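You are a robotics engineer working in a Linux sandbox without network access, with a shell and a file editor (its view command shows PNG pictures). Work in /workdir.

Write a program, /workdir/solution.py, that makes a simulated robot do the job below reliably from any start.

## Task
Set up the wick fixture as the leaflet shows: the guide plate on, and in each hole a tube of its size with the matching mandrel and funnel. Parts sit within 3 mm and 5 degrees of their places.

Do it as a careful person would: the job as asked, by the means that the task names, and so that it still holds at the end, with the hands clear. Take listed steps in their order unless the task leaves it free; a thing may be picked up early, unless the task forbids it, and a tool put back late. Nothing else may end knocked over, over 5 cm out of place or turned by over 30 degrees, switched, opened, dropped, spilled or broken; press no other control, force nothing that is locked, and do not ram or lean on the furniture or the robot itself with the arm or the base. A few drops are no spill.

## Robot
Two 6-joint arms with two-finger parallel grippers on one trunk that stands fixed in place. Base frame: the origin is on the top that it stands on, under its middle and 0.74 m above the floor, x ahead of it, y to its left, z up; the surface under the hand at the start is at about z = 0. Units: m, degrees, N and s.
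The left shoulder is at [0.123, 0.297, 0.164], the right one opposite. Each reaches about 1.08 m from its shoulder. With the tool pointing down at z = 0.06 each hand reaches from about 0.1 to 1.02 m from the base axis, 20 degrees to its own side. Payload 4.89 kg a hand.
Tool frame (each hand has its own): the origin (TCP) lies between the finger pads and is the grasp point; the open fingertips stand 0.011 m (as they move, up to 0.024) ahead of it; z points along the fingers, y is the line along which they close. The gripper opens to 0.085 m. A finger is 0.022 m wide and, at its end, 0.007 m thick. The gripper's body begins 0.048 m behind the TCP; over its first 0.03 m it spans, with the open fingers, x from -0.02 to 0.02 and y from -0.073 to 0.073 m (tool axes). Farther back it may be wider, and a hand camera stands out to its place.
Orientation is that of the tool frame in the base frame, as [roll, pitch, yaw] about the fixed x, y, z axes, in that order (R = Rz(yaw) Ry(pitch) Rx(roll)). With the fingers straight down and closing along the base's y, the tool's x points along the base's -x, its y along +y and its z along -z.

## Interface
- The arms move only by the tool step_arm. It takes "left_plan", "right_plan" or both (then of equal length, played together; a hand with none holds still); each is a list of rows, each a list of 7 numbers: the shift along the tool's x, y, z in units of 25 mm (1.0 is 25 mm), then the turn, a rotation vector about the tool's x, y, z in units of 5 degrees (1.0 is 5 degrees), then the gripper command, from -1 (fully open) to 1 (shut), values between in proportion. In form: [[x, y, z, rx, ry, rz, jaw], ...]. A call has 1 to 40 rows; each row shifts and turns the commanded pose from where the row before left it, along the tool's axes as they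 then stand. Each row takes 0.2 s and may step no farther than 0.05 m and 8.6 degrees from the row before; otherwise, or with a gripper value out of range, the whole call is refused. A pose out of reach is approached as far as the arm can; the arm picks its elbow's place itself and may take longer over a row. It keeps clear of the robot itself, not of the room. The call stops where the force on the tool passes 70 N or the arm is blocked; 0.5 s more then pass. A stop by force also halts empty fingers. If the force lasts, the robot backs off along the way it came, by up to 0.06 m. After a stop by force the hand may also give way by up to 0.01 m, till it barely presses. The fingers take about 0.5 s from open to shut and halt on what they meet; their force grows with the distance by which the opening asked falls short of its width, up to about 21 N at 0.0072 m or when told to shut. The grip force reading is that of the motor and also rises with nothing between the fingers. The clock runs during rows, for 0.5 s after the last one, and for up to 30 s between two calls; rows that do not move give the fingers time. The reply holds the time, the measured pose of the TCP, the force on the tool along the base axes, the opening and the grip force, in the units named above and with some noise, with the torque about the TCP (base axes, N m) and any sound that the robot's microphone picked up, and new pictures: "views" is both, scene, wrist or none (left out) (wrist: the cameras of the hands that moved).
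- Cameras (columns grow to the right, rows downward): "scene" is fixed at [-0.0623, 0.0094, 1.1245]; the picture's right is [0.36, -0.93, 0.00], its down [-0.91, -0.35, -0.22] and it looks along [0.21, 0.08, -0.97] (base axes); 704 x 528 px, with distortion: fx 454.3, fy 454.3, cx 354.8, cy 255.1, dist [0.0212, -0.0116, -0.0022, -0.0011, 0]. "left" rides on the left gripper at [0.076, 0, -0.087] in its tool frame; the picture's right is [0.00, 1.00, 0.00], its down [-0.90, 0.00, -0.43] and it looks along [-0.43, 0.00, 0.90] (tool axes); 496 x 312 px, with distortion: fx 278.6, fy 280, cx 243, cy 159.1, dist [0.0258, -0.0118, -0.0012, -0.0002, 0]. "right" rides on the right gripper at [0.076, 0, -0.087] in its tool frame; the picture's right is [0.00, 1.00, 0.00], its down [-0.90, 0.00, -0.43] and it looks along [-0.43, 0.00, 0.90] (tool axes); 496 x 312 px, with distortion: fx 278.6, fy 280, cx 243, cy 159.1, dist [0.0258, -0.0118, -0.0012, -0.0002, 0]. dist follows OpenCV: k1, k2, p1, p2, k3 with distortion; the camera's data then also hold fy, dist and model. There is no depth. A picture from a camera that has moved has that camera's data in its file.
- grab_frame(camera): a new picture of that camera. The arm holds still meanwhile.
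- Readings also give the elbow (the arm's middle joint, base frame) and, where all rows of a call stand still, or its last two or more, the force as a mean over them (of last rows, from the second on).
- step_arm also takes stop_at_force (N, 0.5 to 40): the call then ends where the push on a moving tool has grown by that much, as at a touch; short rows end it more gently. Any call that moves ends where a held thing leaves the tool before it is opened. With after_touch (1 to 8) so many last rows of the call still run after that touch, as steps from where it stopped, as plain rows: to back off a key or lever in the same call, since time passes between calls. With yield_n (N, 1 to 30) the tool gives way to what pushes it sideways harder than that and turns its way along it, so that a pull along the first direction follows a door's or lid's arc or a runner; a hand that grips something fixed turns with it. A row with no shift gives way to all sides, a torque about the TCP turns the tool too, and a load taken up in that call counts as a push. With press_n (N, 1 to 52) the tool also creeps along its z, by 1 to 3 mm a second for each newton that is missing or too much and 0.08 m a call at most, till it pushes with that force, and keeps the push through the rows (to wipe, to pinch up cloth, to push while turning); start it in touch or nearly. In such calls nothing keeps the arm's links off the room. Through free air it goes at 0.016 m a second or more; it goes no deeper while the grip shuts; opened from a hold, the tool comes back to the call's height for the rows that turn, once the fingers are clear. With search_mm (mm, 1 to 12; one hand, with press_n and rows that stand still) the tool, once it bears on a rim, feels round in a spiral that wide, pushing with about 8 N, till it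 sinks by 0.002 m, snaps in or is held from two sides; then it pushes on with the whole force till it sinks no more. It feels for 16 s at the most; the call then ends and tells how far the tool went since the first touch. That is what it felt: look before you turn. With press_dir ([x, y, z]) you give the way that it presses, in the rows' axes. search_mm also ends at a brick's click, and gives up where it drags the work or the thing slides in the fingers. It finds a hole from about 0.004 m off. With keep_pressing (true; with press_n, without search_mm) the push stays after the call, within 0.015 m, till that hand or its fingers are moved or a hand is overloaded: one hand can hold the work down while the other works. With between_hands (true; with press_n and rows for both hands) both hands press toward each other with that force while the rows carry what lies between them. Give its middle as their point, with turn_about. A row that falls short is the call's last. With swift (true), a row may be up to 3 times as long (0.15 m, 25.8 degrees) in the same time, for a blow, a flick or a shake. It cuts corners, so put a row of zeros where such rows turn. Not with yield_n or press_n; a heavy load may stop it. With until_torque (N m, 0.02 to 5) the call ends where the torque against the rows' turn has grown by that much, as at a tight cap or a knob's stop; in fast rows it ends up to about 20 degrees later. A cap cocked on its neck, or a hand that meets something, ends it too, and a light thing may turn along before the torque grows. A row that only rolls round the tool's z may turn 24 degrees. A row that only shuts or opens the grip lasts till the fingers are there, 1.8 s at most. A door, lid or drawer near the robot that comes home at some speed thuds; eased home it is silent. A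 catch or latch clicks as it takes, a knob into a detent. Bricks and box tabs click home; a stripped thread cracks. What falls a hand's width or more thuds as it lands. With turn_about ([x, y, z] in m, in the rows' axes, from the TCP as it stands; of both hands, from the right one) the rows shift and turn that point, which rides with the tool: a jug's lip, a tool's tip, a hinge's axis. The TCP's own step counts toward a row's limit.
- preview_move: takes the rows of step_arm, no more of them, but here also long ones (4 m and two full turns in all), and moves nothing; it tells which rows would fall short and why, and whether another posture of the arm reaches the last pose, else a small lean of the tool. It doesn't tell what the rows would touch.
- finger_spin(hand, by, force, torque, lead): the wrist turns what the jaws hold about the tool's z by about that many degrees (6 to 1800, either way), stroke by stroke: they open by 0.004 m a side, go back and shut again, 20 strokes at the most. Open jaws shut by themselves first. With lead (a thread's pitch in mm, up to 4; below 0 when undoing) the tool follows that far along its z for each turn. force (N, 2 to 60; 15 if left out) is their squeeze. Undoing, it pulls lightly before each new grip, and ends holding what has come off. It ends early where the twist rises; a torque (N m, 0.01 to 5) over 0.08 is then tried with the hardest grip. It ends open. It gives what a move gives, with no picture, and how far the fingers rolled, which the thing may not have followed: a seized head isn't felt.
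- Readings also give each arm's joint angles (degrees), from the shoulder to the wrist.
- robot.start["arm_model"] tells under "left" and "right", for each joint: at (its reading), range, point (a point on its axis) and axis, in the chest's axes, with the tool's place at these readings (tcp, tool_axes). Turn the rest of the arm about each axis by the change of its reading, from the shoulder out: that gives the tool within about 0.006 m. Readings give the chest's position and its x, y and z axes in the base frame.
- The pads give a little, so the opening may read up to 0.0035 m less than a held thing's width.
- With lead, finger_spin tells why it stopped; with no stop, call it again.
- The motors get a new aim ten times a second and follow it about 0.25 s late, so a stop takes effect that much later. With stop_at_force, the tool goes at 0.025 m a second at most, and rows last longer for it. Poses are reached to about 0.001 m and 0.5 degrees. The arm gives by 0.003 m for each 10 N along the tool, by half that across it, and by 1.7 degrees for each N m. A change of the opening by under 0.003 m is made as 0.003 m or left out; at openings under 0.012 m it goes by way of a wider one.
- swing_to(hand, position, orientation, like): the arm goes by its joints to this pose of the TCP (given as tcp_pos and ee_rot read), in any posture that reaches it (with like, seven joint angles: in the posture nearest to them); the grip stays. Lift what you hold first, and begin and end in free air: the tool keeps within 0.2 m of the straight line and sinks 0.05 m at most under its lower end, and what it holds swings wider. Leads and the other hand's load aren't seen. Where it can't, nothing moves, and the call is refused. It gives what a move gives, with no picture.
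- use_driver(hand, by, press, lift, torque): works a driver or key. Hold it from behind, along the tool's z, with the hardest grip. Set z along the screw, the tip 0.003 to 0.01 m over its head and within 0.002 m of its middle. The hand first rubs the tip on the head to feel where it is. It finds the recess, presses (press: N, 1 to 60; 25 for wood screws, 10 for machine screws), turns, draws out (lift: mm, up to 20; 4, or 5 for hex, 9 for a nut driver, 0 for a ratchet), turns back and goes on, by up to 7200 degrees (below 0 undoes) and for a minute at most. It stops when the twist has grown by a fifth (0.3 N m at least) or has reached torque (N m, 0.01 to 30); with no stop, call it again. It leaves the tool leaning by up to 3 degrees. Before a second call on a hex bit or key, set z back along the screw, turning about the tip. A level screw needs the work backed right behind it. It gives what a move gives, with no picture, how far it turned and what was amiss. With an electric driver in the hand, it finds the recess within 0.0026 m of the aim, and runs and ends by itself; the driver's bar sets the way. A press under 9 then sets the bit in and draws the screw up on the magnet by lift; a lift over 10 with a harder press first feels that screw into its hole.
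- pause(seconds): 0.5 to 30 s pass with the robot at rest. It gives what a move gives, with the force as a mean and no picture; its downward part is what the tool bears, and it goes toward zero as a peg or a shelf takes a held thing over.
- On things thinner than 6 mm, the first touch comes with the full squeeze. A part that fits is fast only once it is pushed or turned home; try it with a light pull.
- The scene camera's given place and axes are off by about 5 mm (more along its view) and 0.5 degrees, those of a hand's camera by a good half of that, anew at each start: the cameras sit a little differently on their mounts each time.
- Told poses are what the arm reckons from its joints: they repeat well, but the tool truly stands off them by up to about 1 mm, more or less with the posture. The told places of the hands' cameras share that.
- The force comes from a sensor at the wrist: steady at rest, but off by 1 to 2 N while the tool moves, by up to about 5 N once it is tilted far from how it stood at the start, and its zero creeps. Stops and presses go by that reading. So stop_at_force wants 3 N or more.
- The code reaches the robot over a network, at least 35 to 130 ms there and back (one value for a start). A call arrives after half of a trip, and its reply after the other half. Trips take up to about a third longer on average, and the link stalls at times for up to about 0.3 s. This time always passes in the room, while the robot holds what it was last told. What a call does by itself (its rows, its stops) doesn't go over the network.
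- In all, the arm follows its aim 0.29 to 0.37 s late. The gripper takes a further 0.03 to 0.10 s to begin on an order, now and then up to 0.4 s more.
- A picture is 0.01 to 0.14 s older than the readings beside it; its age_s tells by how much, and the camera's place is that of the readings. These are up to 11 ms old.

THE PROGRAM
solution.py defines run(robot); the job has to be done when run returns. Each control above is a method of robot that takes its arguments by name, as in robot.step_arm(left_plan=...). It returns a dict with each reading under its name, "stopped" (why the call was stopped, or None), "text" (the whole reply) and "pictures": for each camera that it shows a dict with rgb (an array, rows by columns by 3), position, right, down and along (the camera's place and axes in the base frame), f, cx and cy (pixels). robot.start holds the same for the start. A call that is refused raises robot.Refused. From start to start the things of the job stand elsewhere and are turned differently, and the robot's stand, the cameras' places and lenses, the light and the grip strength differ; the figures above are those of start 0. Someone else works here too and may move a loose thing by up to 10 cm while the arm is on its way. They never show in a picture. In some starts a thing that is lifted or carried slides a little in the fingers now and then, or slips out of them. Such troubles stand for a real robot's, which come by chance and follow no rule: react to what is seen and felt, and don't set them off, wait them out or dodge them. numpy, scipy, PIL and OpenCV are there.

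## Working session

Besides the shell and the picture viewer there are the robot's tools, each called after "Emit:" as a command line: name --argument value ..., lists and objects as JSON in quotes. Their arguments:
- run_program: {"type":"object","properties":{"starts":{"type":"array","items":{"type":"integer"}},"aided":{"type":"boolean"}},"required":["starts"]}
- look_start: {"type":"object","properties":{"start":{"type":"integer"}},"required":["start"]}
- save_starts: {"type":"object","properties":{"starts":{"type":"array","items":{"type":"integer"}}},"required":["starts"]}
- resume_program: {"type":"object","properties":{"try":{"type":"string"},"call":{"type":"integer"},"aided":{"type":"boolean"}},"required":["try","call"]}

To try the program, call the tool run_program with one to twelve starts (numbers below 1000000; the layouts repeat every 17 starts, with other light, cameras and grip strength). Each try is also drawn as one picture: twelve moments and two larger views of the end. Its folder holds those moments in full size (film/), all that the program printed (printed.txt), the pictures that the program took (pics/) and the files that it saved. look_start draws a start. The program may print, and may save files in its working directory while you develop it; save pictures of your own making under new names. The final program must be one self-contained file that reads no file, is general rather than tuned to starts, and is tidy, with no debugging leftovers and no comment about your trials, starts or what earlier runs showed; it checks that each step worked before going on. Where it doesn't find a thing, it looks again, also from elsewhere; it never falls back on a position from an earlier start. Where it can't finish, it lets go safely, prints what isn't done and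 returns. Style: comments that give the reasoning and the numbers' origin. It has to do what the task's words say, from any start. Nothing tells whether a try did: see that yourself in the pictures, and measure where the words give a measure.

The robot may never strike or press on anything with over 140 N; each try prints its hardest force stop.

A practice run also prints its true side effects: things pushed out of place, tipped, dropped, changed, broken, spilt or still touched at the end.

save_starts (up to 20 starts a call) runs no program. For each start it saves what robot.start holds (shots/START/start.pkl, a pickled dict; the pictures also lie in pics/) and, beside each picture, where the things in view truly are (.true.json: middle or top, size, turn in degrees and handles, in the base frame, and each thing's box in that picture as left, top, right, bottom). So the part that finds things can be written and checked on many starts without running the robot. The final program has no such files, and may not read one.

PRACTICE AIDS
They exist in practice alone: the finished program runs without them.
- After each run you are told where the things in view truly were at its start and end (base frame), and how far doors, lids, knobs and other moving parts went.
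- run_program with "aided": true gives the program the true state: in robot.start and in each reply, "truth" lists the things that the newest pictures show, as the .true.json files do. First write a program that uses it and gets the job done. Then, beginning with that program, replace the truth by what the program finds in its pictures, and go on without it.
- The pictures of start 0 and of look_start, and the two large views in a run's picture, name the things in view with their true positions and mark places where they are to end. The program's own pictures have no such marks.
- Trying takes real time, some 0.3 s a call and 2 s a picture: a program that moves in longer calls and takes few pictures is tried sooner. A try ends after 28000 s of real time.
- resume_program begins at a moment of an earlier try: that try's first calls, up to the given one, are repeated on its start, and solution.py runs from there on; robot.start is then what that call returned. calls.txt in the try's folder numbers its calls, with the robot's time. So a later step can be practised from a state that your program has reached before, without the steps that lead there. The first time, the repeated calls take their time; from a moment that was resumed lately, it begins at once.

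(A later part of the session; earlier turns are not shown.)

View /workdir/tmp/m.png

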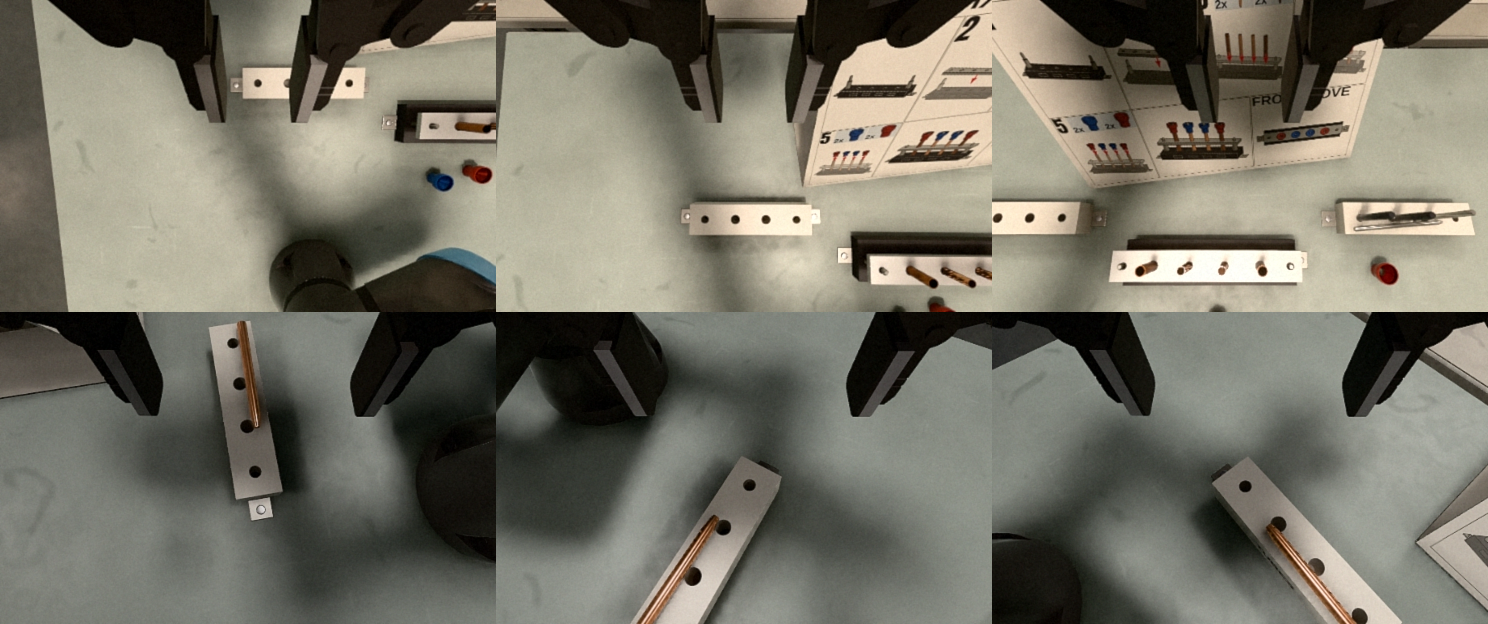

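```bash
cd /workdir/dev; wc -l p*.py; cat build.sh; cat p7_job.py
```

```text
  284 p1_model.py
  337 p2_vision.py
  190 p3_hand.py
  175 p4_search.py
  282 p5_place.py
  202 p6_sight.py
  399 p7_job.py
 1869 total
#!/bin/bash
# build.sh dev ['{"max":3,"tube":0.3}'] | final
cd /workdir/dev
if [ "$1" = final ]; then cat p[0-9]_*.py | grep -v '#D$' > ../solution.py; else cat p[0-9]_*.py devlog.py | sed "s/^INJECT = None #INJ/INJECT = ${2:-None}/" > ../solution.py; fi
python -m py_compile ../solution.py && wc -l ../solution.py; rm -rf ../__pycache__


# ------------------------------------------------------------------------------------ the job

HOVER = 0.010           # gap at which the hand stops for a last look
TIGHT = 0.003           # least gap to other things at a grasp
TRIES = 10              # for each part; one that has fallen into a corner takes five


def grasps(part, anywhere=False):
    """Tool poses that take a part as it rests, with what speaks against each.

    To go into the fixture it is held by its top; to be laid elsewhere it may be held anywhere.
    """
    depth, axis = KINDS[part.kind].grip_depth, part.pose[:3, 2]
    if part.kind == "plate":
        tops = [(apply(part.pose, (along, 0, 0)), 200 * abs(along)) for along in (0, -0.02, 0.02)]
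        yaws = heading(part.pose[:2, 0]) + np.array([0, 180])
    else:
        shares = np.linspace(1, 0.25, 5) if anywhere and part.is_rod and part.fallen else [1]
        tops = [(apply(part.pose, share * part.shape.length * UP), 10 * abs(share - 0.625)) for share in shares]
        yaws = np.arange(-180, 180, 15) if abs(axis[2]) > 0.98 else heading(axis) + np.array([0, 180])
    # A part that has fallen over is taken aslant, so that the hand can turn it by 90 degrees.
    pitches = (35, -35, 45, -45, 55, 25, -25) if part.fallen and not anywhere else (0, 15, -15, 30, -25, 45, 55)
    poses, costs = [], []
    for (top, cost), yaw, pitch in itertools.product(tops, yaws, pitches):
        # The pads' lowest corner goes to the grip depth, but keeps a millimetre off the table.
        corner = PAD * (np.cos(np.radians(pitch)) + abs(np.sin(np.radians(pitch))))
        pads = top + ((0.008 if part.fallen else corner) - depth) * axis
        pads[2] = max(pads[2], corner + MM)
        poses.append(tool(pads, yaw, pitch) @ frame((0, 0, PAD - fingertip(part.width))))
        costs.append(cost + 0.1 * abs(pitch) + 0.01 * abs(wrap(yaw)))
    return np.array(poses), np.array(costs)


def raised(poses, height):
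    poses = np.array(poses)
    poses[..., 2, 3] += height
    return poses


def tightness(gaps):
    """The cost of a gap: none from the usual margin up, and no way at all under the least."""
    return np.where(gaps < TIGHT, np.inf, np.maximum(ROOM_MARGIN - gaps, 0) / MM)


class NoGrasp(Setback):
    """There is no room for a hand at a part."""


@dataclass
class Plan:
    cost: float
    hand: Hand = None
    grasp: np.ndarray = None
    stopover: np.ndarray = None     # where a part is laid that cannot go straight to its seat


class Job(Sight):
    """Takes the parts to the fixture, one by one."""

    # -- choosing how to hold a part

    def column(self, hand, poses, rise, part):
        """The least gap while the open hand goes straight up from each pose."""
        return np.min([self.gap(hand, raised(poses, height), part.opening, [part])
                       for height in (0, rise / 2, rise)], axis=0)

    def way_out(self, part, pose):
        """How far a part at this pose has to rise to be free of what it stands in or on."""
        heights = np.arange(0.02, 0.13, 0.005)
        balls = part.balls(pose)
        free = gap_to_solids(balls[:, :3] + heights[:, None, None] * UP, balls[:, 3], self.room([part])) > HOVER
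        return heights[free.argmax()]

    def setting(self, hand, part, held, goal):
        """The best tool pose that has a held part at its goal, and its cost; round parts may be turned at will."""
        if part.kind == "plate":
            turns = (0, 180)
        else:
            # On its side, it is turned so that the jaws are level.
            turns = range(0, 360, 15) if lean(goal) < 10 else np.array([90, 270]) - heading(held[1, :2])
        poses = np.array([goal @ frame(yaw=turn) for turn in turns]) @ inverse(held)
        yaws, pitches, _ = np.transpose([tool_angles(pose) for pose in poses])
        costs = tightness(self.column(hand, poses, self.way_out(part, goal), part)) + 0.03 * np.abs(yaws)
        costs[(poses[:, 2, 2] > -0.4) | (np.abs(pitches) > 66)] = np.inf
        return poses[costs.argmin()], costs.min()

    def options(self, part, hands, anywhere=False):
        """The grasps for which there is room, best first; ones like those that have failed come later."""
        poses, costs = grasps(part, anywhere)
        plans = []
        for hand in hands:
            total = costs + tightness(self.column(hand, poses, KINDS[part.kind].grip_depth + HOVER, part))
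            # Other things being equal, each hand keeps to its own side.
            total += 2 * (part.pose[1, 3] * hand.arm.inward < 0)
            for failed in part.tried:
                total += 6 * (failed.hand is hand) * (np.abs(poses - failed.grasp)[:, :3].sum(axis=(1, 2)) < 0.1)
            plans += [Plan(cost, hand, pose) for cost, pose in zip(total, poses) if np.isfinite(cost)]
        return sorted(plans, key=lambda plan: plan.cost)

    def cheapest(self, part, options, goal):
        """The option that best serves both ends of the trip to a goal."""
        best = Plan(np.inf)
        for option in options:
            if option.cost < best.cost:
                cost = option.cost + self.setting(option.hand, part, inverse(option.grasp) @ part.pose, goal)[1]
                best = min(best, Plan(cost, option.hand, option.grasp), key=lambda plan: plan.cost)
        return best

    def stopovers(self, part, goal):
        """Poses on free table, nearest first, from which a part could be taken to its goal."""
        places = [(x, self.block[1, 3] + y) for x in np.arange(0.15, self.leaflet[0, 3] + 0.1, 0.06) for y in np.arange(-0.48, 0.5, 0.06)]
        solids = self.room([part]) + MAST + [cylinder(hand.arm.base, hand.arm.base + UP, 0.075) for hand in self.hands]
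        for place in sorted(places, key=lambda place: np.linalg.norm(place - part.middle[:2])):
            for yaw in range(0, 360, 45):
                pose = frame((*place, PLATE_SIZE[2]), yaw) if part.kind == "plate" else lying(part.shape, place, yaw)
                laid, balls = Part(part.kind, part.wide, pose), part.balls(pose)
                # It may roll a little when it is let go.
                if (gap_to_solids(balls[None, :, :3], balls[:, 3], solids)[0] > 0.04
                        and self.cheapest(laid, self.options(laid, self.hands)[:12], goal).cost < 16):
                    yield pose

    def plan(self, part, hands):
        """How to take a part to its seat, or else to a place from which that can be done."""
        seat = self.free_seat(part)
        if seat is None:
            raise Setback(f"there is no seat left for a {part}")
        goal = self.goal(self.block, part, seat)
        plan = self.cheapest(part, self.options(part, hands), goal)
        if plan.hand is None:
            options = self.options(part, hands, anywhere=True)[:40]
            for stopover in itertools.islice(self.stopovers(part, goal), 30 if options else 0):
                plan = self.cheapest(part, options, stopover)
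                if plan.hand is not None:
                    plan.stopover = stopover
                    break
            else:
                raise NoGrasp(f"no hand can take the {part} where it is")
        dbg("plan", part, plan.hand.side, plan.cost, plan.grasp[:3, 3], tool_angles(plan.grasp), plan.stopover)  #D
        return plan

    # -- moving a part

    def roll_out(self, part):
        """Roll a part that lies too near to something into the open, under the shut fingertips.

        It comes along by half of the stroke, so the stroke is twice what they reach beyond it.
        """
        balls = part.balls(part.pose)
        across = unit(np.cross(UP, part.pose[:3, 2]))
        way = max(across, -across, key=lambda way: gap_to_solids(balls[None, :, :3] + 0.01 * way, balls[:, 3], self.room([part]))[0])
        choices = list(itertools.product((0.004, 0.008, 0.012, 0.018), balls[::2], (0, 180)))
        poses = np.array([tool(ball[:3] + part.shape.radius * UP + (PAD - beyond) * way, heading(way) + turn)
                          @ frame((0, 0, -fingertip(0))) for beyond, ball, turn in choices])
        strokes = np.array([2 * beyond * way for beyond, _, _ in choices])
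        ends = np.array([shifted(pose, stroke) for pose, stroke in zip(poses, strokes)])
        options = []
        for hand in self.hands:
            gaps = np.min([self.gap(hand, each, 0, [part]) for each in (poses, raised(poses, 0.03), ends)], axis=0)
            options += [(5 * max(2 - gap / MM, 0) - beyond / MM + 100 * np.linalg.norm(ball[:3] - part.middle), gap, hand, pose, stroke)
                        for gap, (beyond, ball, _), pose, stroke in zip(gaps, choices, poses, strokes)]
        _, gap, hand, pose, stroke = min(options, key=lambda option: option[0])
        dbg("roll out", hand.side, gap, pose, stroke)  #D
        # The way down is felt, so fingers that graze the leaflet on it do no harm.
        if gap < -0.006:
            return
        self.call(hand)
        hand.grip(0.0)
        self.go(hand, raised(pose, 0.03))
        hand.feel(-0.036 * UP, 3.0, 2 * MM)
        hand.wipe(stroke, 3.0)
        part.pose = shifted(part.pose, stroke / 2)

    def approach(self, part):
        """Bring an open hand over a part, looking twice on the way; returns the plan for it."""
        above = 0.045 if part.fallen else KINDS[part.kind].grip_depth + HOVER
        plan = self.plan(part, self.hands)
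        hand = plan.hand
        try:
            self.call(hand)
            stands = np.array([raised(plan.grasp, above) @ frame((0, 0, -0.05)), raised(plan.grasp, above + 0.05)])
            self.go(hand, stands[int(self.gap(hand, stands[:1], hand.opening)[0] < ROOM_MARGIN)])
            hand.grip(part.opening)
            views = [self.look(hand, [part])]
            if self.locate(views, part) < 0.4:
                raise Setback(f"the {part} is not where it was")
            plan = self.plan(part, [hand])
            self.go(hand, raised(plan.grasp, above))
        finally:
            part.tried.append(plan)
        views.append(self.look(hand, [part]))
        before = part.pose
        if self.locate(views[1:], part) < 0.4 or np.linalg.norm((part.pose - before)[:3, 3]) > 5 * MM:
            raise Setback(f"the {part} has moved")
        self.locate(views, part)
        poses, _ = grasps(part, plan.stopover is not None)
        plan.grasp = poses[np.linalg.norm((poses - plan.grasp)[:, :3], axis=(1, 2)).argmin()]
        hand.line_to(raised(plan.grasp, above))
        return plan

    def grip(self, hand, part, grasp):
        """Go down onto a part and take it."""
        hand.feel((grasp - hand.aim)[2, 3] * UP, 4.0)
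        if np.linalg.norm((hand.pose - grasp)[:3, 3]) > 2.5 * MM:
            raise Setback(f"the fingers did not get to the {part}")
        hand.grip(0.0)
        dbg("gripped", hand.opening, hand.force, (hand.pose - grasp)[:3, 3] * 1000)  #D
        if abs(hand.opening - part.width) > 0.0035:
            hand.grip(part.opening)
            raise Setback(f"the fingers missed the {part}")
        if part.is_rod:
            # The two sizes are 2 mm apart, and the opening reads them to 0.4 mm.
            part.wide = bool(hand.opening > SHAPES[part.kind, True].radius + SHAPES[part.kind, False].radius + 0.2 * MM)
        part.held = inverse(hand.pose) @ part.pose
        part.held[1, 3] -= apply(inverse(hand.pose), part.middle)[1]        # the jaws have centred it
        self.look(hand)  #D
        dbg("  closed", truth_of(part, hand.pose @ part.held))  #D

    def check_grip(self, hand, part):
        if not hand.holding:
            raise Setback(f"the {part} has slipped out")

    def draw_out(self, hand, part, height):
        """Lift a held part straight up.  One that binds would take other things along, so it is left in."""
        start = hand.aim
        free = hand.feel(height * UP, 8.0, 2 * MM + height / 10)
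        self.check_grip(hand, part)
        if not free:
            hand.feel((start - hand.aim)[2, 3] * UP, 8.0)
            self.let_go(hand, part)
            raise Setback(f"the {part} binds")

    def carry(self, hand, part, pose):
        self.go(hand, pose, [part], part.balls(part.held))
        self.check_grip(hand, part)

    @contextmanager
    def in_the_air(self, hand, part):
        """For a while, count a part where the hand has it, and then again where it last rested."""
        rested, part.pose = part.pose, hand.pose @ part.held
        try:
            yield
        finally:
            part.pose = rested

    def line_up(self, hand, part, seat):
        """Hold a part over its seat and measure both, till they agree; returns the tool pose that has it home."""
        kind = KINDS[part.kind]
        pose, cost = self.setting(hand, part, part.held, self.goal(hand.block, part, seat))
        if np.isinf(cost):
            raise Setback(f"the {part} cannot be set down as it is held")
        for _ in range(4):
            self.carry(hand, part, raised(pose, kind.entry - kind.seated + 2 * HOVER))
            with self.in_the_air(hand, part):
                # A hand's own camera looks along a rod and cannot tell its lean; the plate it sees well.
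                views = [] if part.kind == "plate" else self.watch(hand, part, seat)
                views.append(self.look(hand, [part, self.in_seat("tube", seat)]))
                now, score = self.in_hand(hand, views, part)
            if score < SEEN:
                raise Setback(f"the {part} is not seen in the fingers")
            part.held, balls = inverse(hand.pose) @ now, part.balls(now)
            for view in views:
                view.hide_balls(balls[:, :3], balls[:, 3])
            goal = self.sight_seat(hand, views, part, seat)
            if part.kind == "plate":
                goal = goal @ frame(yaw=180 * (goal[:3, 0] @ now[:3, 0] < 0))
            else:
                goal = frame(goal[:3, 3]) @ inverse(along_axis(now[:3, 3], now[:3, 2])) @ now
            pose = goal @ inverse(part.held)
            dbg("  error", inverse(now) @ goal)  #D
            # A small correction comes out true without another look.
            if np.linalg.norm((now - goal)[:2, 3]) < 7 * MM and lean(now) < 3.5:
                return pose
        raise Setback(f"the {part} does not stay still in the fingers")

    def lower(self, hand, part, pose, rise):
        """Lower a held part till the tool is at pose, feeling it past edges; tells whether it got there."""
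        kind, before = KINDS[part.kind], np.inf
        hand.line_to(raised(pose, rise))
        while True:
            hand.feel(((pose - hand.pose)[2, 3] - kind.slack) * UP, kind.push)
            self.check_grip(hand, part)
            aside, above = np.linalg.norm((hand.pose - pose)[:2, 3]), (hand.pose - pose)[2, 3]
            dbg("  feel", 0, above * 1000, (hand.pose - pose)[:2, 3] * 1000, hand.force, hand.opening)  #D
            if aside > 7 * MM or above < kind.slack or above > before - 2 * MM:
                return aside < 7 * MM and above < kind.slack
            before = above
            # The holes leave half a millimetre of play, and a tube catches at the top of its cone: first on
            # the plate, and 10 mm above its seat on the block, where only a tilt can move its foot.
            if part.kind == "tube" and above < 0.015:
                hand.rock(pose, np.r_[(pose @ part.held)[:2, 3], PLATE_TOP - PLATE_SIZE[2] / 2], kind.push)
            else:
                hand.search(kind.push + 1, 3 * MM)

    def let_go(self, hand, part):
        hand.grip(part.opening)
        hand.line_to(raised(hand.aim, KINDS[part.kind].grip_depth + 0.04), 0.02)

    def put(self, hand, part):
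        """Seat a held part, and check by eye that it is home."""
        kind, seat = KINDS[part.kind], self.free_seat(part)
        if seat is None:
            raise Setback(f"there is no seat left for a {part}")
        rise = kind.entry - kind.seated + HOVER
        for _ in range(3):
            pose = self.line_up(hand, part, seat)
            if self.lower(hand, part, pose, rise):
                break
            self.draw_out(hand, part, (pose - hand.pose)[2, 3] + rise)
        else:
            raise Setback(f"the {part} does not go home")
        goal = self.goal(hand.block, part, seat)
        # The plays of plate, tube and funnel add up to nearly 3 mm, and a search leaves them all at one side.
        aside = (goal - hand.pose @ part.held)[:3, 3] * (1, 1, 0)
        if part.kind == "funnel" and np.linalg.norm(aside) > MM:
            hand.feel(aside + 0.5 * MM * UP, kind.push, MM)
        part.pose = goal
        self.let_go(hand, part)
        views = [self.look(eye, [part]) for eye in ([hand] if part.kind == "plate" else self.hands)]
        if not self.is_home(part, goal, *self.at_seat(views, part, goal)):
            raise Setback(f"the {part} does not look home")
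        part.seat = seat

    def set_down(self, hand, part, goal):
        """Put a held part on the table or into its rack, and never let it fall."""
        with suppress(Setback):
            self.call(hand)
            pose, rise = self.setting(hand, part, part.held, goal)[0], self.way_out(part, goal)
            self.carry(hand, part, raised(pose, rise + HOVER))
            if part.is_rod and lean(goal) < 10:
                self.lower(hand, part, pose, rise)
        if hand.holding:
            hand.feel(-hand.aim[2, 3] * UP, KINDS[part.kind].push)
            part.pose = hand.pose @ part.held
            self.let_go(hand, part)

    def place(self, part):
        try:
            plan = self.approach(part)
        except NoGrasp:
            if part.fallen:
                self.roll_out(part)
            raise
        hand, rested = plan.hand, part.pose
        self.grip(hand, part, plan.grasp)
        try:
            self.draw_out(hand, part, self.way_out(part, rested) + 0.005)
            if plan.stopover is None:
                self.put(hand, part)
        finally:
            if hand.holding:
                self.set_down(hand, part, rested if plan.stopover is None else plan.stopover)

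    def withdraw(self):
        """Take both hands straight up from whatever they are at; tells whether one had a part at the fixture."""
        at_fixture = False
        for hand in self.hands:
            if hand.asked_opening < FULLY_OPEN and hand.aim[2, 3] < PARKED[2] - 0.03:
                at_fixture |= bool((np.abs(inverse(self.block) @ hand.pose)[:2, 3] < (0.14, 0.06)).all())
                hand.feel(0.05 * UP, 10.0, 0.01)
        return at_fixture

    def finish(self, part):
        """Seat one part, finding it again after each setback; tells whether it is home."""
        near_seat = None
        for _ in range(TRIES):
            try:
                if near_seat is not None:
                    self.find_again(part, near_seat)
                if part.seat is None:
                    self.place(part)
            except self.troubles as trouble:
                print(f"{part}: {trouble}")
                dbg("SETBACK", part, trouble, truth_of(part))  #D
            if part.seat is not None:
                return True
            near_seat = self.withdraw()
        return False

    def work(self):
        """Follow the leaflet; a step that cannot be finished ends the job, as the next ones rest on it."""
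        for kind in KINDS:
            if not all([self.finish(part) for part in self.parts if part.kind == kind]):
                return


def run(robot):
    job = Job(robot)
    try:
        job.survey()
        job.work()
    except job.troubles as trouble:
        print(f"Stopped: {trouble}")
    for hand in job.hands:
        with suppress(*job.troubles):
            job.park(hand)
    left = [str(part) for part in job.parts if part.seat is None] if job.parts else ["all parts"]
    print("Not in place: " + ", ".join(left) if left else "The fixture is set up.")
```

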